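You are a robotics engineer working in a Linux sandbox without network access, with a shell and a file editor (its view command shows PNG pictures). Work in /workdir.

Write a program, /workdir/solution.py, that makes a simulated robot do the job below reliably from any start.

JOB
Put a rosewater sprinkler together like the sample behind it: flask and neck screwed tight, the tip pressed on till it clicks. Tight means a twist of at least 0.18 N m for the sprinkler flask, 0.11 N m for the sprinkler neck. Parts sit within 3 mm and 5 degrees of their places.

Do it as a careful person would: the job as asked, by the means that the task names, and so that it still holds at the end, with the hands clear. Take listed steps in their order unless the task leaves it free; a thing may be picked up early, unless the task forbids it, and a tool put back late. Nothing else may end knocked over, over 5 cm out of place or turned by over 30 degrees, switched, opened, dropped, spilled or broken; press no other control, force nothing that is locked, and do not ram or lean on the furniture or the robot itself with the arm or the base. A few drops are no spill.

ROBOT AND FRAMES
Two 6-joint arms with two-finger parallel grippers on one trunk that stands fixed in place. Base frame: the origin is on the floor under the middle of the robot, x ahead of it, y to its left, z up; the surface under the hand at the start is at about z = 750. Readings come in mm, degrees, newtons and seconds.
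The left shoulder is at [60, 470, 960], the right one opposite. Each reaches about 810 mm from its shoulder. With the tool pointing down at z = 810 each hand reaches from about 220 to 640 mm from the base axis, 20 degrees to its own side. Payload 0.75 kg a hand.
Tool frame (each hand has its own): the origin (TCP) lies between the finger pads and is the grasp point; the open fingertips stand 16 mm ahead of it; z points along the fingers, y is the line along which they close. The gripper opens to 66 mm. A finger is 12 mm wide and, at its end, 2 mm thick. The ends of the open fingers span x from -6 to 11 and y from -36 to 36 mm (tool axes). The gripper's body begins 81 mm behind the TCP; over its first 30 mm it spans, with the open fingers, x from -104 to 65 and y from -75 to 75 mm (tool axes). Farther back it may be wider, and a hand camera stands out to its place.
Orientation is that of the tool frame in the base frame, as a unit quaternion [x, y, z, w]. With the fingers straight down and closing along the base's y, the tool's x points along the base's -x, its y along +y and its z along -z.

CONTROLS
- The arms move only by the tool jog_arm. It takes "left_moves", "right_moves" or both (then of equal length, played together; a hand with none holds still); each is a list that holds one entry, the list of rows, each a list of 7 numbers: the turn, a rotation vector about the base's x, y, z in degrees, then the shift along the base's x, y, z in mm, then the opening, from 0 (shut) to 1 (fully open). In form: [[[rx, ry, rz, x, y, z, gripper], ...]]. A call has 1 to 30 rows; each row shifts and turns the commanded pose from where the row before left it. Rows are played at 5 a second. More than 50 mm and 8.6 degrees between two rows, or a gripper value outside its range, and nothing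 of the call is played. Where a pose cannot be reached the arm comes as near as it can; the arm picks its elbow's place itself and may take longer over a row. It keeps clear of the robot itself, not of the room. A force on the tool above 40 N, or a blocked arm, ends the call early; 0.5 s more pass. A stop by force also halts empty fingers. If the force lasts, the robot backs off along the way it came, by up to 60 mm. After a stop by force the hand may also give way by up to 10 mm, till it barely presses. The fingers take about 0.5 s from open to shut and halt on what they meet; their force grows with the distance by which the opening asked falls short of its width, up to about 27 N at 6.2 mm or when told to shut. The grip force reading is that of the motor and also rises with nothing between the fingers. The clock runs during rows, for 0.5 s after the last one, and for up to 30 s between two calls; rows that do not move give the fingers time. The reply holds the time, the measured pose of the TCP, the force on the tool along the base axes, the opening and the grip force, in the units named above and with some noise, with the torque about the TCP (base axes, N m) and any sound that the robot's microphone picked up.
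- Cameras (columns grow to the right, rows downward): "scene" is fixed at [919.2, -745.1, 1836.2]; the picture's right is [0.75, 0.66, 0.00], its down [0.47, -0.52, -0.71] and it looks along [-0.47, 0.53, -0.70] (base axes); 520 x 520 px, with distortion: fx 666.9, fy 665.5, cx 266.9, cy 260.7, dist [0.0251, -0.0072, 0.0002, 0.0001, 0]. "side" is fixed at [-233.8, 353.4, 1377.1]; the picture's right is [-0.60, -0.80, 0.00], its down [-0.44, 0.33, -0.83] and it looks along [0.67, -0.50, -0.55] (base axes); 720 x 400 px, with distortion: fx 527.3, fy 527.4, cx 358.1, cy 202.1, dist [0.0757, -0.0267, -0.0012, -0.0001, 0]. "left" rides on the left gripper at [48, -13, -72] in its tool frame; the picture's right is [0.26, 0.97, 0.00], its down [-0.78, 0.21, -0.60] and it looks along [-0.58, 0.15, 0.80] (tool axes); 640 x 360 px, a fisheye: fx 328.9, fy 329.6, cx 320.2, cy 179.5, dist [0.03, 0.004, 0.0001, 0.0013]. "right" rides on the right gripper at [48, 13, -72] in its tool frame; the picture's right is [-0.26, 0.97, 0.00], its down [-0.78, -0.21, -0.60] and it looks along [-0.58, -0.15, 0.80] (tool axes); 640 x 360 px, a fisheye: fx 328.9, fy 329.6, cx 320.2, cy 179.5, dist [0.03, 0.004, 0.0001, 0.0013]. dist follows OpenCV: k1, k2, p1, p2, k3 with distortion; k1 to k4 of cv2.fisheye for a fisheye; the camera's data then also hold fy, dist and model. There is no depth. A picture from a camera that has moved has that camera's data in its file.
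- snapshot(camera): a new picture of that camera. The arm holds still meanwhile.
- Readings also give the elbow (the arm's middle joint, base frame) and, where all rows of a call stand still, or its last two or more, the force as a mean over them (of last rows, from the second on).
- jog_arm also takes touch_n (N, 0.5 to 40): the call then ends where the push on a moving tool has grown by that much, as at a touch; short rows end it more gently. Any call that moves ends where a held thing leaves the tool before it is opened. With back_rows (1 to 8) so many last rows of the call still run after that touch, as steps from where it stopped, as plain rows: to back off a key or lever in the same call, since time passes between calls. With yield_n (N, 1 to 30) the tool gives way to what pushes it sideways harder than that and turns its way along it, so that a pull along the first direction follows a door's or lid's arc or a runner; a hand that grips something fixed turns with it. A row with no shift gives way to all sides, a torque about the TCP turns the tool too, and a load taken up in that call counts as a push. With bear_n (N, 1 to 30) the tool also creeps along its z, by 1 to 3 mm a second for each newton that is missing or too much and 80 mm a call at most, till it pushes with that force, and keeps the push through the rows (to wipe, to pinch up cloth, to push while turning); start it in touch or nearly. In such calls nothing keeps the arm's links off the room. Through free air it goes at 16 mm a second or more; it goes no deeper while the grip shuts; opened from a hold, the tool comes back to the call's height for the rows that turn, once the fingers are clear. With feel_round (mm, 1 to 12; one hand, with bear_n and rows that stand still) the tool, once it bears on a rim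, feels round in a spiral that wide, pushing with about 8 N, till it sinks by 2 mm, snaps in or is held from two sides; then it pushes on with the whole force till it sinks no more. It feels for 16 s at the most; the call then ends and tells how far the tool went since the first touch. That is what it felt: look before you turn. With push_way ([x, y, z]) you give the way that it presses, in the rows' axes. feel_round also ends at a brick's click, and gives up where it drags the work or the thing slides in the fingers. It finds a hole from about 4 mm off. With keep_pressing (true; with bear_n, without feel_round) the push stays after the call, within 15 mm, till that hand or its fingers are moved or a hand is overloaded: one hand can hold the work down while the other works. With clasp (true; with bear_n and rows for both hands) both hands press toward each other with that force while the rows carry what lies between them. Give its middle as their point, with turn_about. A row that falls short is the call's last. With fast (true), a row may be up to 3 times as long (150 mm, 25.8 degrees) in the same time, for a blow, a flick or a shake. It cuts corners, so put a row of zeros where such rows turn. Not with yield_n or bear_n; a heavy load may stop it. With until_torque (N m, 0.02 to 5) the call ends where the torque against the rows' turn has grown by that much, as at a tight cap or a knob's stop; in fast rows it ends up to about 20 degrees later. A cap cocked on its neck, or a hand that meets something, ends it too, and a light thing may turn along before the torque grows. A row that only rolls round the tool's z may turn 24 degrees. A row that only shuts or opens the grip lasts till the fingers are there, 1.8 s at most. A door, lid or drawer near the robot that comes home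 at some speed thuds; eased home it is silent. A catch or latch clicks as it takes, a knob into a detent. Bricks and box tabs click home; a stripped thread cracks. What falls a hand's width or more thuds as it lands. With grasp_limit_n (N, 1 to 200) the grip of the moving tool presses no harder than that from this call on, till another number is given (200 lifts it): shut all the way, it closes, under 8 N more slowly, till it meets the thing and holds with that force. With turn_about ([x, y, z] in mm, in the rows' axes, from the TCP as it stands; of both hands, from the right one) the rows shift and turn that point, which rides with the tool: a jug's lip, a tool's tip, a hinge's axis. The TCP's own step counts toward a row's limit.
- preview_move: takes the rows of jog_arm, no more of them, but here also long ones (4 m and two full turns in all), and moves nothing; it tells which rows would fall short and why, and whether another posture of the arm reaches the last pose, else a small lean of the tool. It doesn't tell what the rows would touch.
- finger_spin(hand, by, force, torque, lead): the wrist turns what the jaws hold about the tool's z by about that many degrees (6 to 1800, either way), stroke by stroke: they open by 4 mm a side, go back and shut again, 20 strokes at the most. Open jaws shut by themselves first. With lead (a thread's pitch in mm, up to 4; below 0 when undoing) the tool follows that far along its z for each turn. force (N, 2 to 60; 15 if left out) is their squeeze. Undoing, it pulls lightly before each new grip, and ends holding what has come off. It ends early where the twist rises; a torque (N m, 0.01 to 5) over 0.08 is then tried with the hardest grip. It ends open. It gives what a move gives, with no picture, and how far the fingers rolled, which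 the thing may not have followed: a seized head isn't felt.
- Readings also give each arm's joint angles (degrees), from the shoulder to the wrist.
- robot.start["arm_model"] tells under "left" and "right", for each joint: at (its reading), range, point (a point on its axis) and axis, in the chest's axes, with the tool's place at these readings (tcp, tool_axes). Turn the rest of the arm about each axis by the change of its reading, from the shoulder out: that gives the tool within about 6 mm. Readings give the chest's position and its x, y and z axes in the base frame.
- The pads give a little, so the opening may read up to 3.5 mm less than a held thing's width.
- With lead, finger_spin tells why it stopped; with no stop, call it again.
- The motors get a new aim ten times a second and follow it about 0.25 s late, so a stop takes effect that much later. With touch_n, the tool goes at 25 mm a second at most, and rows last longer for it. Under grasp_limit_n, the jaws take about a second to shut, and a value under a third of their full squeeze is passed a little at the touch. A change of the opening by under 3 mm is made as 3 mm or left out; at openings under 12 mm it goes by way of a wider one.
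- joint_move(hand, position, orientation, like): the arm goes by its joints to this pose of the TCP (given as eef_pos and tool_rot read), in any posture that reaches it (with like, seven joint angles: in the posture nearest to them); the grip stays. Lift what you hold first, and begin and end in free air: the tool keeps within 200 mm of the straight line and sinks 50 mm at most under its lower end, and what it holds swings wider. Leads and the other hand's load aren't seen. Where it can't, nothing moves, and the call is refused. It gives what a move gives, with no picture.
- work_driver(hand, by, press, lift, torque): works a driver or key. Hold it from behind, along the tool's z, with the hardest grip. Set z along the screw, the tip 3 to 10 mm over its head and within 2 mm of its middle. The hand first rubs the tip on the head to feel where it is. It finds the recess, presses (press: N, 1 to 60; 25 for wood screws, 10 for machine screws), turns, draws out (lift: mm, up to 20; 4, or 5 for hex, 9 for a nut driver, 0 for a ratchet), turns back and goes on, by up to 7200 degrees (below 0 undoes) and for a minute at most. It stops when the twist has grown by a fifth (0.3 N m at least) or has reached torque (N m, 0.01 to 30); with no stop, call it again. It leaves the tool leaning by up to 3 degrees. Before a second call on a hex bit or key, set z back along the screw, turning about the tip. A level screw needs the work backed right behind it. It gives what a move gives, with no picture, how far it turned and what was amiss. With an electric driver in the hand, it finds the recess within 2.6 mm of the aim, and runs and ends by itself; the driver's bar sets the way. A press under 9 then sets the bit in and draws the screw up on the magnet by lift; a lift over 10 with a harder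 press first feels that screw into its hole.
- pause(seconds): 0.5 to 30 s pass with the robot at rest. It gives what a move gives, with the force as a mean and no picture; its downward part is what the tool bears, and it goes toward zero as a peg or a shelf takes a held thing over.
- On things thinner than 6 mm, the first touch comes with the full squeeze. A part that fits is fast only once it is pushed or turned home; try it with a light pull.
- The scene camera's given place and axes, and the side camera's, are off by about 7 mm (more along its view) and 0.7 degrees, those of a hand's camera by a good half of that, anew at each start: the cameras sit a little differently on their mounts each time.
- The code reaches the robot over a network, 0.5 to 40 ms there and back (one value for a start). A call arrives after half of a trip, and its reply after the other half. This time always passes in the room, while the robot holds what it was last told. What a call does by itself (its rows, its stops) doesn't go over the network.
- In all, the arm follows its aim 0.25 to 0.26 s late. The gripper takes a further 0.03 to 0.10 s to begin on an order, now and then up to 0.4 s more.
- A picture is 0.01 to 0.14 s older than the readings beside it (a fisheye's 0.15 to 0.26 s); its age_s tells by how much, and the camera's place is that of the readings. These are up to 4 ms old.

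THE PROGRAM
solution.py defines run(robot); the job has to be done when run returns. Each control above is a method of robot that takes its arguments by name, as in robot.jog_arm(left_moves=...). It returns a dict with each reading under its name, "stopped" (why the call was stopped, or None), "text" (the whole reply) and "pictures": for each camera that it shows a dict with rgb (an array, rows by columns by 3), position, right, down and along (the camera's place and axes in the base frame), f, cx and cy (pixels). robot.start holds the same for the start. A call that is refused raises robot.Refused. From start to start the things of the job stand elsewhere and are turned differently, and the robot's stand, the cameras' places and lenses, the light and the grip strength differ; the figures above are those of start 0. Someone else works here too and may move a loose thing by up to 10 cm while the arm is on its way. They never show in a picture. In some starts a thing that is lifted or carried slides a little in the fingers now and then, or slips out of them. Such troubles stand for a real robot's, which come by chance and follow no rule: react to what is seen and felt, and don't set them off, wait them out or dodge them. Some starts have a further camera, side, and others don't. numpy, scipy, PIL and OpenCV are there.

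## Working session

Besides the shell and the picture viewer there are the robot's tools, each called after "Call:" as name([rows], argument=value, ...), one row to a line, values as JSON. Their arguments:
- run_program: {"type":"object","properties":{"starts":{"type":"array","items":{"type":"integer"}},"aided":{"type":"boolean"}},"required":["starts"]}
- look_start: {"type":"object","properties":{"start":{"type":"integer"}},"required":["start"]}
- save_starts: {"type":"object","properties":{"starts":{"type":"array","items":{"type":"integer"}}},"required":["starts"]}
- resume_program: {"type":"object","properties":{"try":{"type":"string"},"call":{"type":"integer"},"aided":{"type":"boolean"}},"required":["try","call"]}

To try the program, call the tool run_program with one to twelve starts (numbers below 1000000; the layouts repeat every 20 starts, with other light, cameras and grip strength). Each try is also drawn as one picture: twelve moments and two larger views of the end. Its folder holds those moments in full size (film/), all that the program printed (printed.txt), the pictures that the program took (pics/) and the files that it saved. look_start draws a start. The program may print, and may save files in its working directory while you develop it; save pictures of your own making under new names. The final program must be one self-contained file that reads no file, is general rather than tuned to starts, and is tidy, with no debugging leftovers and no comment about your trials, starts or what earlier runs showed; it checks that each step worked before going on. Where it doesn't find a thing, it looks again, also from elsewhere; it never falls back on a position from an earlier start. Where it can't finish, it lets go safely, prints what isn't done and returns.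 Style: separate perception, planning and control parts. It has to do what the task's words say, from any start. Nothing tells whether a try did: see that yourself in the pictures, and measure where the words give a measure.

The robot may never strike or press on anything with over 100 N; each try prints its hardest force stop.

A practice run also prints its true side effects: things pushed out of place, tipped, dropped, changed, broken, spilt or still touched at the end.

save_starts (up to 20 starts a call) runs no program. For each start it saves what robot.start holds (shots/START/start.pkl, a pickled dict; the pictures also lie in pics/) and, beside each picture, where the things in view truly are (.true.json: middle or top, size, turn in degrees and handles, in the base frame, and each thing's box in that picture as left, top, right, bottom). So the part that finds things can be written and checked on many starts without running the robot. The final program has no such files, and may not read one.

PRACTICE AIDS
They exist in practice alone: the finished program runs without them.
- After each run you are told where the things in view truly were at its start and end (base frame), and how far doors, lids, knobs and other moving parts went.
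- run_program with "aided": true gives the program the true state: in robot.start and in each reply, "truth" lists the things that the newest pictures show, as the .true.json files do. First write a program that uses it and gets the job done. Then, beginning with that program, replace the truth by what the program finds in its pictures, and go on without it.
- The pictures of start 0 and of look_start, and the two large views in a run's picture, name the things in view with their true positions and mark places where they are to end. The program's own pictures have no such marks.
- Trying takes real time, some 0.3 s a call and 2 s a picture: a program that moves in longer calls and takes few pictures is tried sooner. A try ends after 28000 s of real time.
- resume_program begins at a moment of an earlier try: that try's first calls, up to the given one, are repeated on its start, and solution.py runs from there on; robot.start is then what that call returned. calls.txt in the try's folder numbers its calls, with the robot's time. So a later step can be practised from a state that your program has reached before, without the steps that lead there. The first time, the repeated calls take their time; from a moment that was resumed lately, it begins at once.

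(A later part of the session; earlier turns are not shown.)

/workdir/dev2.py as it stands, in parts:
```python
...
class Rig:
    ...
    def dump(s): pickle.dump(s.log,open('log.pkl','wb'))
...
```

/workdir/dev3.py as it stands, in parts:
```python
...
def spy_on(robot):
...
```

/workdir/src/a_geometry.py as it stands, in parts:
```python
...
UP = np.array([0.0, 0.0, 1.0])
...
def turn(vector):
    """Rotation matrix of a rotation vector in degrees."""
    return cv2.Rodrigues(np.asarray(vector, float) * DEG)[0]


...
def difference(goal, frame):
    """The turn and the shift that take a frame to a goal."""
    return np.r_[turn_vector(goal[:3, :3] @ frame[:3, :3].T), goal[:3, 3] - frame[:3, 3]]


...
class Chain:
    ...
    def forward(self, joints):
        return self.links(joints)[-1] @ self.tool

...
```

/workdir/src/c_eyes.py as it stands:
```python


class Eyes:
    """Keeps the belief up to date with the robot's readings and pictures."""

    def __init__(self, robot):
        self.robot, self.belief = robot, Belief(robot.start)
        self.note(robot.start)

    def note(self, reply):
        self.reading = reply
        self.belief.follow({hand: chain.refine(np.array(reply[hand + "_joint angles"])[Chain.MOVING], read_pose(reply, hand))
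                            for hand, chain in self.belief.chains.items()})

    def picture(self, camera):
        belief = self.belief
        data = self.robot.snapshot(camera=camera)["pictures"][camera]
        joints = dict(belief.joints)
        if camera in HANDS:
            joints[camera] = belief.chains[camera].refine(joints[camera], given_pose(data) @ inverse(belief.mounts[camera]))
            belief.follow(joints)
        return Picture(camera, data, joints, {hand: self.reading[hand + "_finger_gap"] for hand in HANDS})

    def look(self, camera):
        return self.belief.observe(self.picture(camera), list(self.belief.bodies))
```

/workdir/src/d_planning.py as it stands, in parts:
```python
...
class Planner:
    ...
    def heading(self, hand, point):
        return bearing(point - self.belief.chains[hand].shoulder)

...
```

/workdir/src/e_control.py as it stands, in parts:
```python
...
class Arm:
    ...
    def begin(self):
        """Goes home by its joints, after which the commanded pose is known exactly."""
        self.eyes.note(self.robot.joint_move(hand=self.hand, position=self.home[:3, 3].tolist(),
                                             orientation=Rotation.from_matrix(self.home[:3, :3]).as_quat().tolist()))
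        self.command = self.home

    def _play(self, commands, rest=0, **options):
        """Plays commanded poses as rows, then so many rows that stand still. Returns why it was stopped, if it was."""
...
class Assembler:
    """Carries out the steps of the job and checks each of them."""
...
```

```bash
cd /workdir && cat runs/024_start4/printed.txt
```

```text
pose [ 446.64 -145.67 1069.33] [ 0.  0. -1.]
zero       cmd-q [-0.2  -0.2  -1.23  0.1   0.36 -0.22] miss [-0.64  1.44 -7.83] [-0.1   1.07 -0.05]
zero       cmd-q [-0.2  -0.2  -1.21  0.1   0.37 -0.21] miss [-0.58  1.38 -7.73] [-0.1   1.04 -0.05]
zero       cmd-q [-0.2  -0.2  -1.21  0.1   0.37 -0.21] miss [-0.58  1.38 -7.73] [-0.1   1.04 -0.05]
zero       cmd-q [-0.19 -0.25 -1.13  0.11  0.33 -0.21] miss [-0.47  1.31 -7.74] [-0.11  1.04 -0.06]
tiny       cmd-q [-0.19 -0.26 -1.09  0.11  0.29 -0.21] miss [-0.51  1.31 -7.65] [-0.11  1.05 -0.06]
tiny       cmd-q [-0.18 -0.26 -1.08  0.11  0.3  -0.21] miss [-0.45  1.25 -7.65] [-0.11  1.04 -0.06]
tiny       cmd-q [-0.18 -0.26 -1.08  0.11  0.3  -0.21] miss [-0.45  1.25 -7.66] [-0.11  1.04 -0.06]
tiny       cmd-q [-0.15 -0.29 -1.04  0.12  0.25 -0.2 ] miss [-0.51  0.97 -7.72] [-0.11  1.09 -0.08]
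tiny       cmd-q [-0.15 -0.29 -1.05  0.12  0.25 -0.2 ] miss [-0.51  0.97 -7.73] [-0.11  1.09 -0.08]
tiny       cmd-q [-0.15 -0.29 -1.05  0.11  0.26 -0.2 ] miss [-0.49  0.94 -7.7 ] [-0.1   1.07 -0.08]
tiny       cmd-q [-0.14 -0.29 -1.04  0.11  0.27 -0.2 ] miss [-0.42  0.88 -7.72] [-0.11  1.06 -0.09]
tiny       cmd-q [-0.14 -0.29 -1.04  0.11  0.27 -0.2 ] miss [-0.42  0.88 -7.71] [-0.11  1.06 -0.09]
roll       cmd-q [-0.14 -0.32 -0.98  0.11  0.11  0.49] miss [-0.85  0.84 -7.62] [-0.1   1.19  0.59]
roll       cmd-q [-0.13 -0.48 -0.76  0.08  0.03 -0.3 ] miss [-0.41  0.88 -8.01] [-0.08  1.22 -0.19]
roll       cmd-q [-0.14 -0.81 -0.07  0.11 -0.37  0.31] miss [ 0.08  0.86 -7.41] [-0.1   1.24  0.41]
roll       cmd-q [-0.13 -0.84 -0.    0.08 -0.42 -0.19] miss [ 0.07  0.86 -7.42] [-0.08  1.27 -0.09]
roll       cmd-q [-0.13 -0.85  0.04  0.11 -0.39  0.04] miss [ 0.29  0.75 -7.25] [-0.1   1.19  0.13]
roll       cmd-q [-0.11 -0.86  0.04  0.08 -0.39 -0.47] miss [ 0.28  0.75 -7.36] [-0.08  1.21 -0.39]
0.3        cmd-q [-0.11 -0.82 -0.1   0.08 -0.3  -0.47] miss [ 0.28  0.75 -7.66] [-0.08  1.21 -0.39]
0.3        cmd-q [-0.11 -0.85 -0.    0.08 -0.36 -0.47] miss [ 0.32  0.75 -7.45] [-0.08  1.2  -0.39]
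0.3        cmd-q [-0.11 -0.81 -0.15  0.08 -0.26 -0.47] miss [ 0.33  0.75 -7.85] [-0.08  1.22 -0.39]
0.3        cmd-q [-0.13 -0.86 -0.    0.11 -0.36 -0.37] miss [ 0.32  0.75 -7.56] [-0.11  1.22 -0.28]
0.3        cmd-q [-0.13 -0.82 -0.15  0.11 -0.26 -0.37] miss [ 0.32  0.75 -7.95] [-0.11  1.23 -0.28]
0.3        cmd-q [-0.12 -0.87 -0.    0.11 -0.35 -0.37] miss [ 0.39  0.69 -7.65] [-0.11  1.22 -0.29]
0.3        cmd-q [-0.12 -0.82 -0.13  0.11 -0.25 -0.37] miss [ 0.38  0.69 -7.86] [-0.11  1.21 -0.29]
0.3        cmd-q [-0.12 -0.91  0.09  0.11 -0.42 -0.37] miss [ 0.38  0.69 -7.54] [-0.11  1.24 -0.29]
1          cmd-q [-0.13 -0.81 -0.41  0.11 -0.06 -0.37] miss [ 0.56  0.77 -9.16] [-0.11  1.28 -0.28]
1          cmd-q [-0.12 -0.94 -0.15  0.1  -0.29 -0.37] miss [ 0.43  0.76 -9.06] [-0.1   1.39 -0.28]
1          cmd-q [-0.11 -0.77 -0.65  0.1   0.04 -0.37] miss [  0.36   0.69 -10.04] [-0.1   1.39 -0.29]
1          cmd-q [-0.11 -0.92 -0.19  0.1  -0.28 -0.37] miss [ 0.36  0.69 -9.04] [-0.1   1.39 -0.29]
1          cmd-q [-0.11 -0.73 -0.07  0.09 -0.4  -0.37] miss [-0.15  0.64 -6.73] [-0.09  1.2  -0.29]
1          cmd-q [-0.13 -0.97  0.41  0.08 -0.6  -0.38] miss [ 0.44  0.9  -6.54] [-0.08  1.17 -0.27]
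1          cmd-q [-0.13 -0.76 -0.14  0.08 -0.33 -0.38] miss [ 0.    0.86 -7.32] [-0.09  1.23 -0.27]
1          cmd-q [-0.13 -0.96  0.43  0.08 -0.68 -0.38] miss [ 0.16  0.87 -6.33] [-0.08  1.22 -0.27]
loop 3     cmd-q [-0.13 -0.98  0.51  0.08 -0.7  -0.38] miss [ 0.3   0.89 -6.13] [-0.08  1.17 -0.27]
loop 3     cmd-q [-0.13 -1.01  0.4   0.08 -0.58 -0.31] miss [ 0.58  0.9  -6.93] [-0.08  1.19 -0.21]
loop 3     cmd-q [-0.11 -1.01  0.35  0.09 -0.63 -0.3 ] miss [ 0.31  0.67 -7.2 ] [-0.09  1.29 -0.22]
loop 3     cmd-q [-0.11 -1.01  0.49  0.11 -0.81 -0.3 ] miss [-0.09  0.57 -6.43] [-0.11  1.33 -0.23]
loop 3     cmd-q [-0.09 -1.01  0.5   0.09 -0.68 -0.33] miss [ 0.4   0.53 -6.42] [-0.09  1.19 -0.27]
loop 3     cmd-q [-0.11 -1.16  0.92  0.09 -0.91 -0.34] miss [ 0.66  0.69 -5.65] [-0.09  1.14 -0.26]
loop 3     cmd-q [-0.11 -1.22  0.88  0.09 -0.81 -0.34] miss [ 1.03  0.66 -6.43] [-0.09  1.15 -0.26]
loop 3     cmd-q [-0.12 -1.4   1.02  0.07 -0.8  -0.34] miss [ 1.62  0.78 -7.25] [-0.07  1.18 -0.25]
loop 20    cmd-q [-0.12 -3.01  1.81  0.1  -1.11  0.03] miss [  4.75   0.78 -17.75] [-0.1   2.31  0.12]
loop 20    cmd-q [-0.11 -2.53  0.99  0.1  -0.8   0.1 ] miss [  3.49   0.67 -17.44] [-0.1   2.34  0.18]
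loop 20    cmd-q [-0.09 -1.95 -0.44  0.11  0.1   0.1 ] miss [  2.91   0.49 -19.37] [-0.1   2.29  0.17]
loop 20    cmd-q [-0.08 -1.81 -0.48  0.09  0.03  0.11] miss [  2.38   0.44 -18.33] [-0.08  2.26  0.16]
loop 20    cmd-q [-0.11 -1.68 -0.84  0.1   0.13  0.1 ] miss [  1.79   0.59 -18.93] [-0.1   2.39  0.17]
loop 20    cmd-q [-0.11 -1.92 -0.19  0.1  -0.21  0.1 ] miss [  2.28   0.64 -17.84] [-0.1   2.32  0.18]
loop 20    cmd-q [-0.11 -1.91 -0.36  0.1  -0.09  0.1 ] miss [  2.35   0.64 -18.63] [-0.1   2.36  0.18]
loop 20    cmd-q [-0.11 -1.8  -0.62  0.1   0.06  0.1 ] miss [  2.18   0.62 -18.94] [-0.1   2.36  0.18]
loop 20s   cmd-q [-0.1  -1.91 -0.38  0.1  -0.09  0.1 ] miss [  2.3    0.56 -18.72] [-0.1   2.38  0.17]
loop 20s   cmd-q [-0.13 -2.37  0.36  0.11 -0.36  0.09] miss [  3.56   0.8  -19.12] [-0.11  2.36  0.19]
loop 20s   cmd-q [-0.04 -1.94 -0.09  0.11 -0.32  0.19] miss [  2.11   0.03 -17.53] [-0.1   2.35  0.2 ]
loop 20s   cmd-q [-0.06 -2.18  0.18  0.1  -0.33  0.18] miss [  3.02   0.18 -18.33] [-0.1   2.32  0.21]
loop 20s   cmd-q [-0.04 -1.96 -0.19  0.07 -0.12  0.19] miss [  2.66   0.09 -18.24] [-0.07  2.27  0.2 ]
loop 20s   cmd-q [-0.03 -1.88 -0.21  0.11 -0.23  0.19] miss [  2.12  -0.1  -17.63] [-0.1   2.32  0.19]
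loop 20s   cmd-q [-0.03 -1.74 -0.52  0.11 -0.06  0.19] miss [  1.86  -0.12 -17.84] [-0.1   2.31  0.19]
loop 20s   cmd-q [-0.02 -2.46  0.79  0.08 -0.63  0.19] miss [  3.61  -0.04 -17.83] [-0.07  2.3   0.19]
loop 20z   cmd-q [-0.02 -1.9  -0.48  0.11  0.03  0.2 ] miss [  2.52  -0.2  -19.13] [-0.11  2.35  0.18]
loop 20z   cmd-q [-0.05 -2.23  0.25  0.11 -0.34  0.19] miss [  3.18   0.06 -18.41] [-0.1   2.32  0.2 ]
loop 20z   cmd-q [-0.05 -2.82  1.61  0.11 -1.08  0.19] miss [  4.18   0.08 -16.93] [-0.1   2.28  0.2 ]
loop 20z   cmd-q [-0.05 -1.89 -0.11  0.11 -0.32  0.19] miss [  2.02   0.1  -17.23] [-0.1   2.32  0.2 ]
loop 20z   cmd-q [-0.06 -2.03 -0.05  0.1  -0.2   0.18] miss [  2.76   0.23 -18.16] [-0.09  2.28  0.21]
loop 20z   cmd-q [-0.06 -1.4  -1.18  0.1   0.23  0.18] miss [  1.     0.15 -18.13] [-0.1   2.35  0.21]
loop 20z   cmd-q [ 0.01 -1.8  -0.71  0.11  0.17  0.21] miss [  2.4   -0.48 -19.44] [-0.1   2.34  0.16]
loop 20z   cmd-q [-0.   -1.87 -0.21  0.11 -0.25  0.2 ] miss [  2.04  -0.31 -17.55] [-0.1   2.33  0.17]
pose [ 382.22 -199.73 1030.68] [ 0.  0. -1.]
zero       cmd-q [-0.03 -1.7   0.01  0.07 -0.2   0.28] miss [  1.27  -0.01 -12.39] [-0.07  1.88  0.32]
zero       cmd-q [-0.02 -1.69  0.01  0.07 -0.2   0.28] miss [  1.22  -0.08 -12.39] [-0.07  1.89  0.31]
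zero       cmd-q [-0.03 -1.68 -0.    0.07 -0.21  0.28] miss [  1.15  -0.02 -12.39] [-0.07  1.9   0.32]
zero       cmd-q [-0.02 -1.68 -0.01  0.07 -0.22  0.29] miss [  1.09  -0.09 -12.39] [-0.07  1.91  0.31]
tiny       cmd-q [-0.02 -1.68 -0.06  0.07 -0.17  0.29] miss [  1.06  -0.09 -12.6 ] [-0.07  1.91  0.31]
tiny       cmd-q [-0.01 -1.67 -0.06  0.08 -0.18  0.29] miss [  1.01  -0.17 -12.59] [-0.07  1.92  0.31]
tiny       cmd-q [-0.03 -1.64 -0.11  0.09 -0.15  0.28] miss [  0.93  -0.11 -12.57] [-0.08  1.89  0.31]
tiny       cmd-q [-0.03 -1.63 -0.1   0.09 -0.15  0.28] miss [  0.93  -0.11 -12.46] [-0.08  1.88  0.31]
tiny       cmd-q [-0.02 -1.59 -0.15  0.09 -0.11  0.28] miss [  0.83  -0.12 -12.48] [-0.08  1.86  0.31]
tiny       cmd-q [-0.02 -1.58 -0.14  0.09 -0.12  0.28] miss [  0.83  -0.12 -12.38] [-0.08  1.85  0.31]
tiny       cmd-q [-0.02 -1.56 -0.19  0.09 -0.09  0.29] miss [  0.74  -0.19 -12.4 ] [-0.09  1.84  0.31]
tiny       cmd-q [-0.02 -1.54 -0.19  0.09 -0.11  0.28] miss [  0.67  -0.13 -12.29] [-0.08  1.84  0.31]
roll       cmd-q [-0.02 -1.51 -0.38  0.08  0.21  0.09] miss [  1.    -0.17 -13.08] [-0.08  1.68  0.11]
roll       cmd-q [-0.02 -1.5  -0.38  0.09  0.18 -0.39] miss [  0.86  -0.17 -13.  ] [-0.1   1.7  -0.36]
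roll       cmd-q [-0.01 -1.49 -0.38  0.07  0.03  0.2 ] miss [  0.37  -0.15 -12.88] [-0.07  1.84  0.21]
roll       cmd-q [-0.02 -1.29 -0.67  0.11  0.31 -0.27] miss [  0.01  -0.24 -12.99] [-0.12  1.66 -0.25]
roll       cmd-q [-0.03 -1.3  -0.6   0.08 -0.01  0.09] miss [ -0.84  -0.05 -12.69] [-0.08  1.92  0.12]
roll       cmd-q [-0.04 -1.29 -0.59  0.07 -0.01 -0.39] miss [ -0.78   0.03 -12.49] [-0.08  1.88 -0.35]
0.3        cmd-q [-0.04 -1.27 -0.63  0.07  0.04 -0.39] miss [ -0.78   0.03 -12.6 ] [-0.08  1.86 -0.35]
0.3        cmd-q [-0.04 -1.26 -0.57  0.09  0.01 -0.39] miss [ -0.7   -0.03 -12.19] [-0.09  1.82 -0.35]
0.3        cmd-q [-0.03 -1.23 -0.62  0.09  0.05 -0.39] miss [ -0.76  -0.11 -12.21] [-0.1   1.8  -0.36]
0.3        cmd-q [-0.02 -1.24 -0.51  0.09 -0.04 -0.39] miss [ -0.66  -0.17 -11.7 ] [-0.1   1.79 -0.36]
0.3        cmd-q [-0.02 -1.21 -0.58  0.09  0.03 -0.39] miss [ -0.68  -0.17 -11.89] [-0.1   1.76 -0.36]
0.3        cmd-q [-0.02 -1.21 -0.5   0.09 -0.02 -0.39] miss [ -0.56  -0.16 -11.49] [-0.1   1.73 -0.36]
0.3        cmd-q [-0.02 -1.21 -0.55  0.09  0.04 -0.39] miss [ -0.56  -0.16 -11.7 ] [-0.1   1.72 -0.36]
0.3        cmd-q [-0.02 -1.2  -0.5   0.09 -0.02 -0.2 ] miss [ -0.56  -0.16 -11.4 ] [-0.09  1.72 -0.18]
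1          cmd-q [-0.03 -1.21 -0.66  0.08  0.17 -0.21] miss [ -0.5   -0.09 -12.3 ] [-0.09  1.7  -0.17]
1          cmd-q [-0.03 -1.18 -0.49  0.09 -0.04 -0.21] miss [ -0.63  -0.1  -11.21] [-0.09  1.71 -0.18]
1          cmd-q [-0.03 -1.17 -0.68  0.1   0.17 -0.21] miss [ -0.61  -0.1  -12.1 ] [-0.1   1.68 -0.17]
1          cmd-q [-0.03 -1.17 -0.47  0.1  -0.01 -0.21] miss [ -0.49  -0.09 -11.  ] [-0.1   1.65 -0.17]
1          cmd-q [-0.03 -1.17 -0.66  0.1   0.18 -0.21] miss [ -0.49  -0.09 -12.  ] [-0.1   1.65 -0.17]
1          cmd-q [-0.03 -1.14 -0.49  0.1  -0.03 -0.21] miss [ -0.61  -0.1  -10.91] [-0.1   1.66 -0.17]
1          cmd-q [-0.03 -1.13 -0.69  0.1   0.18 -0.21] miss [ -0.64  -0.1  -11.88] [-0.1   1.64 -0.17]
1          cmd-q [-0.03 -1.13 -0.51  0.1  -0.01 -0.21] miss [ -0.64  -0.1  -10.88] [-0.1   1.64 -0.17]
loop 3     cmd-q [-0.03 -1.07 -0.57  0.1  -0.01 -0.21] miss [ -0.92  -0.13 -10.8 ] [-0.1   1.65 -0.17]
loop 3     cmd-q [-0.04 -1.07 -0.57  0.09 -0.01 -0.21] miss [ -0.93   0.01 -10.8 ] [-0.09  1.65 -0.16]
loop 3     cmd-q [-0.04 -1.07 -0.58  0.09 -0.01 -0.21] miss [ -0.99  -0.07 -10.8 ] [-0.1   1.66 -0.17]
loop 3     cmd-q [-0.04 -1.05 -0.58  0.09 -0.02 -0.21] miss [ -1.06  -0.   -10.71] [-0.1   1.65 -0.16]
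loop 3     cmd-q [-0.04 -1.04 -0.57  0.08 -0.09 -0.21] miss [ -1.24  -0.01 -10.59] [-0.08  1.7  -0.17]
loop 3     cmd-q [-0.05 -1.02 -0.58  0.09 -0.08 -0.21] miss [ -1.29   0.05 -10.48] [-0.09  1.68 -0.16]
loop 3     cmd-q [-0.05 -1.01 -0.55  0.09 -0.07 -0.21] miss [ -1.17   0.06 -10.29] [-0.09  1.64 -0.16]
loop 3     cmd-q [-0.06 -1.01 -0.54  0.09 -0.13 -0.22] miss [ -1.33   0.11 -10.18] [-0.09  1.68 -0.16]
loop 20    cmd-q [-0.03 -1.04 -0.08  0.09  0.04 -0.21] miss [ 1.05 -0.09 -8.07] [-0.09  1.08 -0.17]
loop 20    cmd-q [-0.12 -1.   -0.25  0.09 -0.17 -0.3 ] miss [-0.36  0.57 -8.59] [-0.1   1.41 -0.18]
loop 20    cmd-q [-0.12 -0.97 -0.26  0.1  -0.08 -0.3 ] miss [-0.12  0.52 -8.5 ] [-0.11  1.32 -0.18]
loop 20    cmd-q [-0.1  -0.95  0.25  0.1  -0.31 -0.3 ] miss [ 0.95  0.4  -5.71] [-0.11  1.02 -0.19]
loop 20    cmd-q [-0.12 -0.93 -0.11  0.11 -0.26 -0.3 ] miss [-0.22  0.5  -7.41] [-0.11  1.3  -0.18]
loop 20    cmd-q [-0.1  -0.93  0.45  0.08 -0.5  -0.3 ] miss [ 1.05  0.48 -4.46] [-0.08  0.98 -0.19]
loop 20    cmd-q [-0.1  -0.92  0.21  0.1  -0.3  -0.3 ] miss [ 0.81  0.39 -5.69] [-0.11  1.02 -0.19]
loop 20    cmd-q [-0.12 -0.94  0.06  0.09 -0.21 -0.31] miss [ 0.6   0.58 -6.57] [-0.1   1.08 -0.18]
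loop 20s   cmd-q [-0.12 -0.92 -0.03  0.08 -0.21 -0.3 ] miss [ 0.24  0.62 -6.88] [-0.09  1.16 -0.18]
loop 20s   cmd-q [-0.11 -0.89 -0.26  0.09  0.01 -0.3 ] miss [ 0.09  0.47 -7.9 ] [-0.09  1.14 -0.19]
loop 20s   cmd-q [-0.1  -0.88 -0.1   0.09 -0.13 -0.3 ] miss [ 0.19  0.41 -7.  ] [-0.09  1.12 -0.19]
loop 20s   cmd-q [-0.09 -0.89 -0.1   0.11 -0.1  -0.29] miss [ 0.34  0.28 -7.08] [-0.11  1.09 -0.2 ]
loop 20s   cmd-q [-0.1  -0.81 -0.01  0.1  -0.21 -0.3 ] miss [ 0.18  0.41 -5.99] [-0.11  1.03 -0.19]
loop 20s   cmd-q [-0.09 -0.81  0.08  0.09 -0.21 -0.29] miss [ 0.55  0.37 -5.48] [-0.09  0.93 -0.2 ]
loop 20s   cmd-q [-0.1  -0.79 -0.1   0.11 -0.13 -0.3 ] miss [ 0.12  0.33 -6.3 ] [-0.11  1.01 -0.2 ]
loop 20s   cmd-q [-0.09 -0.79 -0.13  0.09 -0.09 -0.29] miss [ 0.14  0.34 -6.47] [-0.09  1.01 -0.2 ]
loop 20z   cmd-q [-0.08 -0.76 -0.87  0.08  0.1  -0.22] miss [ -2.01   0.29 -10.1 ] [-0.09  1.53 -0.14]
loop 20z   cmd-q [-0.03 -0.73 -0.28  0.09 -0.04 -0.21] miss [-0.33 -0.08 -6.81] [-0.09  1.05 -0.17]
loop 20z   cmd-q [-0.02 -0.71 -0.36  0.09  0.02 -0.22] miss [-0.43 -0.15 -7.09] [-0.09  1.05 -0.19]
loop 20z   cmd-q [-0.04 -0.71  0.08  0.08 -0.2  -0.21] miss [ 0.43  0.05 -4.78] [-0.08  0.83 -0.17]
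loop 20z   cmd-q [-0.05 -0.73  0.13  0.07 -0.25 -0.21] miss [ 0.47  0.13 -4.67] [-0.07  0.85 -0.16]
loop 20z   cmd-q [-0.05 -0.71 -0.54  0.07  0.07 -0.21] miss [-0.92  0.14 -7.98] [-0.07  1.17 -0.16]
loop 20z   cmd-q [-0.03 -0.71 -0.21  0.09 -0.12 -0.21] miss [-0.34 -0.08 -6.29] [-0.09  1.03 -0.17]
loop 20z   cmd-q [-0.07 -0.7  -0.53  0.07  0.07 -0.19] miss [-0.93  0.29 -7.88] [-0.07  1.16 -0.11]
```

```bash
cd /workdir && cat > e12.py <<'E'
def run(robot):
    R=spy_on(robot); A=Assembler(R); B=A.belief; P=A.planner
    try:
        arm=A.arms['right']; arm.begin(); A.arms['left'].begin(); ch=arm.chain
        for q in ([40,55,36,0,105,0],[40,40,60,0,88,0]):
            q=np.array(q,float); q[4]=180-q[1]-q[2]; T=ch.forward(q); print('pose',T[:3,3],T[:3,2])
            A.eyes.note(R.joint_move(hand='right',position=T[:3,3].tolist(),orientation=Rotation.from_matrix(T[:3,:3]).as_quat().tolist())); arm.command=T
            def series(tag,dq,n=14,rows=1):
                nonlocal q
                out=[]; rad=[]
                for i in range(n):
                    cmds=[]
                    for k in range(rows): q=q+np.array(dq,float); cmds.append(ch.forward(q))
                    arm._play(cmds); out.append((q-arm.joints)[2]); d=difference(ch.forward(arm.joints),arm.command); rad.append((turn(UP*P.heading('right',arm.command[:3,3])).T@d[3:])[0])
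                print('%-14s'%tag,'j4',np.array(out),'\n               rad',np.array(rad))
            for s in(.05,-.1,.2,-.4,.8,-.8): series('j1 %.2f'%s,[s,0,0,0,0,0])
            for s in(.3,-1,2,-4,5,-10,8): series('j7 %.2f'%s,[0,0,0,0,0,s])
            for s in(-.1,.1,-.2,.2,-.4,.4): series('j2 %.2f'%s,[0,s,0,0,-s,0])
    finally: pickle.dump(R.log,open('log.pkl','wb'))
E
./mk.sh src/a_geometry.py src/b_belief.py src/c_eyes.py src/d_planning.py src/e_control.py devtruth.py dev3.py e12.py
```

```text
(no output)
```

Call:
run_program(starts=[4])

```text
start 4: the program ran to its end; ended at 396 s after 536 calls; force stops 0; side effects: none; picture: runs/025_start4/film.png
truly, at the start (base frame, mm): sprinkler foot middle [462.0, -33.0, 783.0], turned 68.0 degrees; copper bead middle [350.0, -215.0, 777.0], turned 111.0 degrees; green petal collar middle [382.0, 145.0, 775.0], turned 57.0 degrees; sprinkler flask middle [432.0, 221.0, 808.0], turned 57.0 degrees; sprinkler neck middle [372.0, -270.0, 811.0], turned 111.0 degrees; pierced sprinkler tip middle [328.0, -159.0, 776.0], turned 111.0 degrees; small peg board middle [407.0, 183.0, 764.0], turned -123.0 degrees; sample sign middle [527.0, 163.0, 769.0], turned -95.0 degrees; long peg board middle [350.0, -215.0, 764.0], turned -69.0 degrees; water jug middle [400.0, -450.0, 855.0], turned -70.0 degrees; sample sprinkler middle [670.0, 55.0, 879.0], turned 70.0 degrees; white paper wrapper middle [721.0, 172.0, 751.0], its own corners [[725.0, 147.0, 750.0], [744.0, 182.0, 750.0], [717.0, 197.0, 750.0], [699.0, 161.0, 750.0]], 100% lying open
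truly, at the end (base frame, mm): sprinkler foot middle [462.0, -33.0, 783.0], turned 68.0 degrees; copper bead middle [350.0, -215.0, 777.0], turned 111.0 degrees; green petal collar middle [382.0, 145.0, 775.0], turned 57.0 degrees; sprinkler flask middle [432.0, 221.0, 808.0], turned 57.0 degrees; sprinkler neck middle [372.0, -270.0, 811.0], turned 111.0 degrees; pierced sprinkler tip middle [328.0, -159.0, 776.0], turned 111.0 degrees; long peg board middle [350.0, -215.0, 764.0], turned -69.0 degrees; sample sprinkler middle [670.0, 55.0, 879.0], turned 70.0 degrees; water jug middle [400.0, -450.0, 855.0], turned -70.0 degrees; sample sign middle [527.0, 163.0, 769.0], turned -95.0 degrees; small peg board middle [407.0, 183.0, 764.0], turned -123.0 degrees; white paper wrapper middle [721.0, 172.0, 751.0], its own corners [[725.0, 147.0, 750.0], [744.0, 182.0, 750.0], [717.0, 197.0, 750.0], [699.0, 161.0, 750.0]], 100% lying open
0.01  0.01  0.02  0.03  0.01  0.   -0.03 -0.02 -0.02 -0.04 -0.08 -0.08 -0.07 -0.08] 
               rad [-2.85 -2.85 -2.8  -2.73 -2.57 -2.48 -2.45 -2.38 -2.39 -2.46 -2.49 -2.48 -2.5  -2.57]
j7 2.00        j4 [-0.08 -0.07 -0.02 -0.09 -0.14 -0.15 -0.11 -0.11 -0.09 -0.09 -0.04 -0.09 -0.11 -0.1 ] 
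               rad [-2.86 -3.17 -3.35 -2.25 -2.67 -2.69 -2.67 -2.6  -2.55 -2.54 -2.47 -2.58 -2.63 -2.57]
j7 -4.00       j4 [-0.06 -0.02 -0.02 -0.01  0.03  0.02  0.01 -0.01 -0.01 -0.   -0.01 -0.01 -0.01  0.01] 
               rad [-2.46 -2.39 -2.39 -2.32 -2.   -2.06 -2.12 -2.14 -2.14 -2.16 -2.13 -2.13 -2.13 -2.01]
j7 5.00        j4 [-0.02 -0.05 -0.05 -0.42 -0.47 -0.47 -0.48 -0.32 -0.01  0.01  0.01  0.01  0.03  0.03] 
               rad [-1.7  -1.43 -1.81 -2.28 -2.42 -2.38 -2.95 -3.29 -3.1  -3.02 -3.02 -2.97 -2.94 -2.88]
j7 -10.00      j4 [ 0.03  0.07  0.09  0.05  0.01  0.06  0.07  0.07  0.07  0.02 -0.42 -0.41 -0.42 -0.53] 
               rad [-2.87 -2.84 -2.71 -2.68 -2.73 -2.6  -2.57 -2.48 -2.45 -1.93 -2.27 -2.35 -2.34 -2.82]
j7 8.00        j4 [-0.53 -0.51 -0.5  -0.49 -0.46 -0.54 -0.52 -0.53 -0.53 -0.52 -0.49 -0.44 -0.42 -0.4 ] 
               rad [-3.09 -3.76 -4.35 -2.91 -3.64 -3.15 -3.15 -3.2  -3.19 -3.15 -3.18 -3.26 -3.02 -3.16]
j2 -0.10       j4 [-0.39 -0.39 -0.35 -0.33 -0.22 -0.16 -0.15 -0.09 -0.08 -0.1  -0.1  -0.12 -0.13 -0.12] 
               rad [-3.59 -3.34 -3.42 -3.46 -3.51 -3.1  -3.11 -2.69 -2.43 -2.29 -2.39 -2.47 -2.68 -3.38]
j2 0.10        j4 [-0.1  -0.13 -0.11 -0.09 -0.06 -0.06 -0.09 -0.11 -0.11 -0.1  -0.13 -0.14 -0.14 -0.12] 
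               rad [-3.56 -3.81 -3.97 -3.73 -3.13 -3.39 -3.2  -2.95 -3.11 -3.31 -3.02 -2.99 -3.18 -3.31]
j2 -0.20       j4 [-0.13 -0.11 -0.11 -0.11 -0.12 -0.15 -0.11 -0.13 -0.11 -0.15 -0.1  -0.09 -0.09 -0.01] 
               rad [-2.58 -2.25 -2.11 -1.96 -2.29 -2.47 -2.33 -3.05 -2.87 -2.97 -3.17 -3.37 -3.23 -2.36]
j2 0.20        j4 [-0.01 -0.03 -0.03 -0.01  0.05  0.16  0.2   0.2   0.13  0.13  0.15  0.18  0.17  0.22] 
               rad [-2.83 -3.13 -3.08 -3.41 -3.2  -2.86 -1.73 -1.19 -1.84 -2.12 -2.44 -1.86 -1.77 -1.17]
j2 -0.40       j4 [-0.02 -0.1  -0.06 -0.14 -0.2  -0.18 -0.21 -0.21 -0.19 -0.19 -0.   -0.    0.01 -0.02] 
               rad [-1.04 -1.6  -1.11 -1.46 -2.38 -2.55 -2.91 -2.17 -2.23 -3.   -2.47 -0.8  -0.38 -0.45]
j2 0.40        j4 [-0.12 -0.1  -0.11 -0.09 -0.16 -0.11 -0.14 -0.14 -0.16 -0.13 -0.14 -0.09 -0.07 -0.08] 
               rad [-1.89 -1.73 -1.91 -2.04 -1.78 -1.45 -1.77 -2.   -2.69 -3.26 -3.69 -2.81 -2.65 -2.6 ]
```

```bash
cd /workdir && cat runs/025_start4/printed.txt
```

```text
pose [504.36 -97.24 878.13] [ 0.  0. -1.]
j1 0.05        j4 [-0.81 -0.8  -0.8  -0.79 -0.78 -0.73 -0.74 -0.81 -0.83 -0.83 -0.84 -0.79 -0.73 -0.74] 
               rad [-3.78 -3.65 -3.65 -3.59 -3.53 -2.43 -2.22 -2.32 -2.52 -2.52 -2.59 -2.41 -2.33 -2.4 ]
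j1 -0.10       j4 [-0.74 -0.76 -0.81 -0.4  -0.35 -0.3   0.23  0.2   0.25  0.27 -0.12 -0.62 -1.14 -1.15] 
               rad [-2.34 -2.46 -2.84 -2.35 -2.32 -2.64 -2.02 -2.13 -2.1  -2.06 -2.7  -3.57 -4.49 -4.56]
j1 0.20        j4 [-1.2  -1.18 -0.5  -0.38 -0.29 -0.31 -0.27 -0.22 -0.2  -0.21 -0.22  0.31 -0.29 -0.33] 
               rad [-4.63 -5.15 -4.06 -3.95 -3.6  -3.71 -3.48 -3.75 -3.59 -3.69 -3.86 -2.76 -3.22 -3.19]
j1 -0.40       j4 [-0.34 -0.21  0.18  0.11  0.13 -0.13 -0.22 -0.24 -0.29 -0.41 -0.31 -0.2   0.8   0.49] 
               rad [-3.26 -3.4  -2.69 -2.79 -2.61 -2.43 -2.36 -2.21 -2.19 -2.39 -2.4  -2.24 -1.98 -1.41]
j1 0.80        j4 [ 1.21  1.23  1.04  0.88  0.81  0.98 -0.7  -0.92 -0.93 -0.33 -0.46 -1.27 -1.37 -1.12] 
               rad [-1.18  0.15 -0.75 -1.07 -2.17 -2.29 -4.78 -5.43 -5.65 -5.06 -4.4  -5.47 -5.68 -5.89]
j1 -0.80       j4 [-1.03 -1.   -1.02 -1.42 -1.4  -0.75 -0.72 -0.58 -0.6  -0.5  -0.51 -1.26 -0.34 -0.2 ] 
               rad [-5.65 -5.38 -5.37 -6.22 -6.45 -5.   -5.1  -4.79 -4.96 -4.42 -3.94 -4.81 -4.01 -3.64]
j7 0.30        j4 [1.01 0.26 0.19 0.39 0.41 0.15 0.31 0.37 0.38 0.31 0.18 0.11 0.12 0.11] 
               rad [-1.97 -2.25 -2.75 -2.69 -2.57 -2.96 -2.91 -2.81 -2.76 -2.52 -2.79 -2.91 -3.2  -3.26]
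j7 -1.00       j4 [-1.32 -0.2  -0.63 -0.72 -0.7  -0.7  -0.69 -0.64 -0.14 -0.07 -0.1  -0.13 -0.15 -0.2 ] 
               rad [-5.09 -3.8  -4.08 -4.39 -4.65 -4.68 -4.59 -4.53 -3.21 -2.54 -2.38 -2.39 -2.51 -2.54]
j7 2.00        j4 [-0.25  1.01 -0.59 -0.67 -0.65 -0.63  0.77  0.82  0.19  0.36  0.37  0.11  0.1   0.07] 
               rad [-3.29 -1.68 -3.48 -3.61 -3.52 -3.56 -2.28 -1.67 -2.06 -2.4  -2.39 -2.65 -2.74 -3.04]
j7 -4.00       j4 [0.19 0.22 0.23 0.22 0.1  0.17 0.17 0.09 0.39 0.2  0.25 0.26 0.27 0.27] 
               rad [-2.94 -2.86 -2.78 -2.86 -3.33 -3.55 -3.59 -3.44 -3.39 -3.39 -3.3  -3.32 -3.18 -3.18]
j7 5.00        j4 [ 0.4   0.21 -0.4  -0.51 -0.52 -0.41 -0.68 -0.77 -0.68  0.06 -0.61 -0.7  -0.88 -0.88] 
               rad [-2.9  -3.27 -3.35 -3.95 -4.01 -3.88 -4.1  -4.4  -4.83 -3.86 -3.69 -3.92 -4.17 -4.22]
j7 -10.00      j4 [-0.91 -0.91 -0.81 -0.79 -0.79 -0.78 -0.71 -0.7  -0.73 -0.71 -0.7  -0.71 -0.66 -0.64] 
               rad [-4.26 -4.2  -4.52 -4.7  -4.68 -4.61 -4.54 -4.5  -4.43 -4.37 -4.33 -4.36 -4.32 -4.19]
j7 8.00        j4 [-0.64  0.7   0.7   0.68  0.94  0.27  0.19  0.17  0.12  0.09 -0.19 -0.08 -0.75 -0.74] 
               rad [-3.78 -1.21 -1.53 -1.67 -1.69 -1.85 -2.09 -2.16 -2.22 -2.27 -3.06 -3.3  -4.12 -4.01]
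j2 -0.10       j4 [-0.73 -0.71 -0.68 -0.68 -0.62 -0.6  -0.   -0.02 -0.6  -1.33 -1.32 -0.62 -0.62 -0.54] 
               rad [-4.09 -3.74 -4.04 -3.83 -3.5  -3.85 -2.96 -2.88 -4.4  -5.28 -5.16 -4.1  -4.42 -4.31]
j2 0.10        j4 [-0.53 -0.5  -0.4  -0.31 -0.08 -0.09 -0.07 -0.06 -0.06 -0.04 -0.   -0.   -0.03 -0.  ] 
               rad [-4.48 -4.49 -4.36 -4.29 -3.59 -3.14 -3.26 -3.05 -3.22 -3.03 -1.83 -2.07 -2.1  -2.29]
j2 -0.20       j4 [-0.31 -0.38 -0.32 -0.72 -0.71 -0.21  0.1   0.08  0.08  0.01 -0.18 -0.21 -0.21 -0.22] 
               rad [-2.41 -2.8  -2.29 -3.34 -4.24 -3.48 -2.94 -2.92 -2.45 -2.66 -2.31 -3.24 -3.59 -2.83]
j2 0.20        j4 [-0.22 -0.22 -0.09  0.01 -0.01 -0.19 -0.27 -0.12  0.09  0.01  0.03 -0.03 -0.01 -0.03] 
               rad [-3.32 -3.82 -3.59 -2.86 -3.28 -2.59 -2.99 -2.99 -3.02 -1.91 -1.69 -2.58 -1.96 -2.5 ]
j2 -0.40       j4 [-0.63 -0.64 -0.81 -0.78 -0.85 -0.58 -0.51 -0.31 -0.21 -0.32 -0.3  -0.29 -0.33 -0.3 ] 
               rad [-3.16 -3.06 -3.41 -4.11 -4.95 -4.8  -4.44 -4.14 -1.94 -3.21 -2.07 -1.97 -2.04 -1.84]
j2 0.40        j4 [-0.32 -0.33 -0.3  -0.33 -0.38 -0.42 -0.5  -0.5  -0.49  0.13  0.23  0.3   0.12 -0.45] 
               rad [-2.94 -3.24 -2.49 -2.06 -2.81 -1.52 -2.56 -3.33 -3.66 -2.8  -2.13 -1.16 -1.19 -1.93]
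pose [ 469.14 -126.79  899.52] [ 0.  0. -1.]
j1 0.05        j4 [-0.44 -0.53 -0.54 -0.57 -0.48 -0.48 -0.45 -0.4  -0.41 -0.4  -0.4  -0.49 -0.49 -0.48] 
               rad [-3.83 -3.91 -3.97 -4.05 -4.88 -4.9  -4.9  -4.82 -4.72 -4.68 -4.6  -3.7  -3.7  -3.65]
j1 -0.10       j4 [-0.47 -0.5  -0.42 -0.41 -0.39 -0.38 -0.32 -0.31 -0.31 -0.34 -0.3  -0.32 -0.32 -0.3 ] 
               rad [-3.59 -3.58 -3.7  -3.64 -4.15 -4.08 -3.96 -3.89 -3.83 -3.91 -3.67 -3.79 -3.79 -3.65]
j1 0.20        j4 [-0.3  -0.29 -0.29 -0.28 -0.29 -0.21 -0.21 -0.2  -0.23 -0.19 -0.2  -0.21 -0.2  -0.21] 
               rad [-3.55 -3.49 -3.62 -3.47 -3.5  -3.18 -3.18 -3.   -3.21 -2.97 -3.04 -2.48 -2.71 -2.79]
j1 -0.40       j4 [-0.22 -0.11 -0.09 -0.08 -0.07 -0.07 -0.09 -0.13 -0.11 -0.09 -0.09 -0.1  -0.1  -0.12] 
               rad [-2.84 -3.65 -3.53 -3.46 -3.39 -3.44 -3.29 -2.67 -2.9  -3.16 -2.06 -2.12 -2.48 -2.96]
j1 0.80        j4 [-0.08 -0.44 -0.4  -0.41 -0.4  -0.31 -0.31 -0.25 -0.25 -0.25  0.32  0.38  0.39  0.36] 
               rad [-3.01 -3.43 -4.57 -4.53 -4.47 -4.12 -4.07 -3.65 -3.33 -2.91 -2.28 -2.12 -2.34 -2.36]
j1 -0.80       j4 [ 0.28  0.29  0.32  0.32  0.27  0.32  0.33  0.27  0.3   0.3  -0.16 -0.24 -0.23 -0.28] 
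               rad [-2.59 -2.5  -2.55 -2.54 -2.6  -2.27 -2.23 -2.34 -2.17 -1.71 -2.24 -2.34 -2.38 -2.47]
j7 0.30        j4 [-0.32 -0.33 -0.3  -0.3  -0.3  -0.3  -0.28 -0.26 -0.23 -0.2  -0.18 -0.19 -0.19 -0.01] 
               rad [-2.66 -2.71 -2.8  -2.89 -3.51 -3.51 -2.7  -2.93 -3.02 -3.05 -2.98 -3.14 -3.35 -2.98]
j7 -1.00       j4 [ 0.01  0.01  0.02  0.03  0.01  0.   -0.03 -0.02 -0.02 -0.04 -0.08 -0.08 -0.07 -0.08] 
               rad [-2.85 -2.85 -2.8  -2.73 -2.57 -2.48 -2.45 -2.38 -2.39 -2.46 -2.49 -2.48 -2.5  -2.57]
j7 2.00        j4 [-0.08 -0.07 -0.02 -0.09 -0.14 -0.15 -0.11 -0.11 -0.09 -0.09 -0.04 -0.09 -0.11 -0.1 ] 
               rad [-2.86 -3.17 -3.35 -2.25 -2.67 -2.69 -2.67 -2.6  -2.55 -2.54 -2.47 -2.58 -2.63 -2.57]
j7 -4.00       j4 [-0.06 -0.02 -0.02 -0.01  0.03  0.02  0.01 -0.01 -0.01 -0.   -0.01 -0.01 -0.01  0.01] 
               rad [-2.46 -2.39 -2.39 -2.32 -2.   -2.06 -2.12 -2.14 -2.14 -2.16 -2.13 -2.13 -2.13 -2.01]
j7 5.00        j4 [-0.02 -0.05 -0.05 -0.42 -0.47 -0.47 -0.48 -0.32 -0.01  0.01  0.01  0.01  0.03  0.03] 
               rad [-1.7  -1.43 -1.81 -2.28 -2.42 -2.38 -2.95 -3.29 -3.1  -3.02 -3.02 -2.97 -2.94 -2.88]
j7 -10.00      j4 [ 0.03  0.07  0.09  0.05  0.01  0.06  0.07  0.07  0.07  0.02 -0.42 -0.41 -0.42 -0.53] 
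               rad [-2.87 -2.84 -2.71 -2.68 -2.73 -2.6  -2.57 -2.48 -2.45 -1.93 -2.27 -2.35 -2.34 -2.82]
j7 8.00        j4 [-0.53 -0.51 -0.5  -0.49 -0.46 -0.54 -0.52 -0.53 -0.53 -0.52 -0.49 -0.44 -0.42 -0.4 ] 
               rad [-3.09 -3.76 -4.35 -2.91 -3.64 -3.15 -3.15 -3.2  -3.19 -3.15 -3.18 -3.26 -3.02 -3.16]
j2 -0.10       j4 [-0.39 -0.39 -0.35 -0.33 -0.22 -0.16 -0.15 -0.09 -0.08 -0.1  -0.1  -0.12 -0.13 -0.12] 
               rad [-3.59 -3.34 -3.42 -3.46 -3.51 -3.1  -3.11 -2.69 -2.43 -2.29 -2.39 -2.47 -2.68 -3.38]
j2 0.10        j4 [-0.1  -0.13 -0.11 -0.09 -0.06 -0.06 -0.09 -0.11 -0.11 -0.1  -0.13 -0.14 -0.14 -0.12] 
               rad [-3.56 -3.81 -3.97 -3.73 -3.13 -3.39 -3.2  -2.95 -3.11 -3.31 -3.02 -2.99 -3.18 -3.31]
j2 -0.20       j4 [-0.13 -0.11 -0.11 -0.11 -0.12 -0.15 -0.11 -0.13 -0.11 -0.15 -0.1  -0.09 -0.09 -0.01] 
               rad [-2.58 -2.25 -2.11 -1.96 -2.29 -2.47 -2.33 -3.05 -2.87 -2.97 -3.17 -3.37 -3.23 -2.36]
j2 0.20        j4 [-0.01 -0.03 -0.03 -0.01  0.05  0.16  0.2   0.2   0.13  0.13  0.15  0.18  0.17  0.22] 
               rad [-2.83 -3.13 -3.08 -3.41 -3.2  -2.86 -1.73 -1.19 -1.84 -2.12 -2.44 -1.86 -1.77 -1.17]
j2 -0.40       j4 [-0.02 -0.1  -0.06 -0.14 -0.2  -0.18 -0.21 -0.21 -0.19 -0.19 -0.   -0.    0.01 -0.02] 
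               rad [-1.04 -1.6  -1.11 -1.46 -2.38 -2.55 -2.91 -2.17 -2.23 -3.   -2.47 -0.8  -0.38 -0.45]
j2 0.40        j4 [-0.12 -0.1  -0.11 -0.09 -0.16 -0.11 -0.14 -0.14 -0.16 -0.13 -0.14 -0.09 -0.07 -0.08] 
               rad [-1.89 -1.73 -1.91 -2.04 -1.78 -1.45 -1.77 -2.   -2.69 -3.26 -3.69 -2.81 -2.65 -2.6 ]
```

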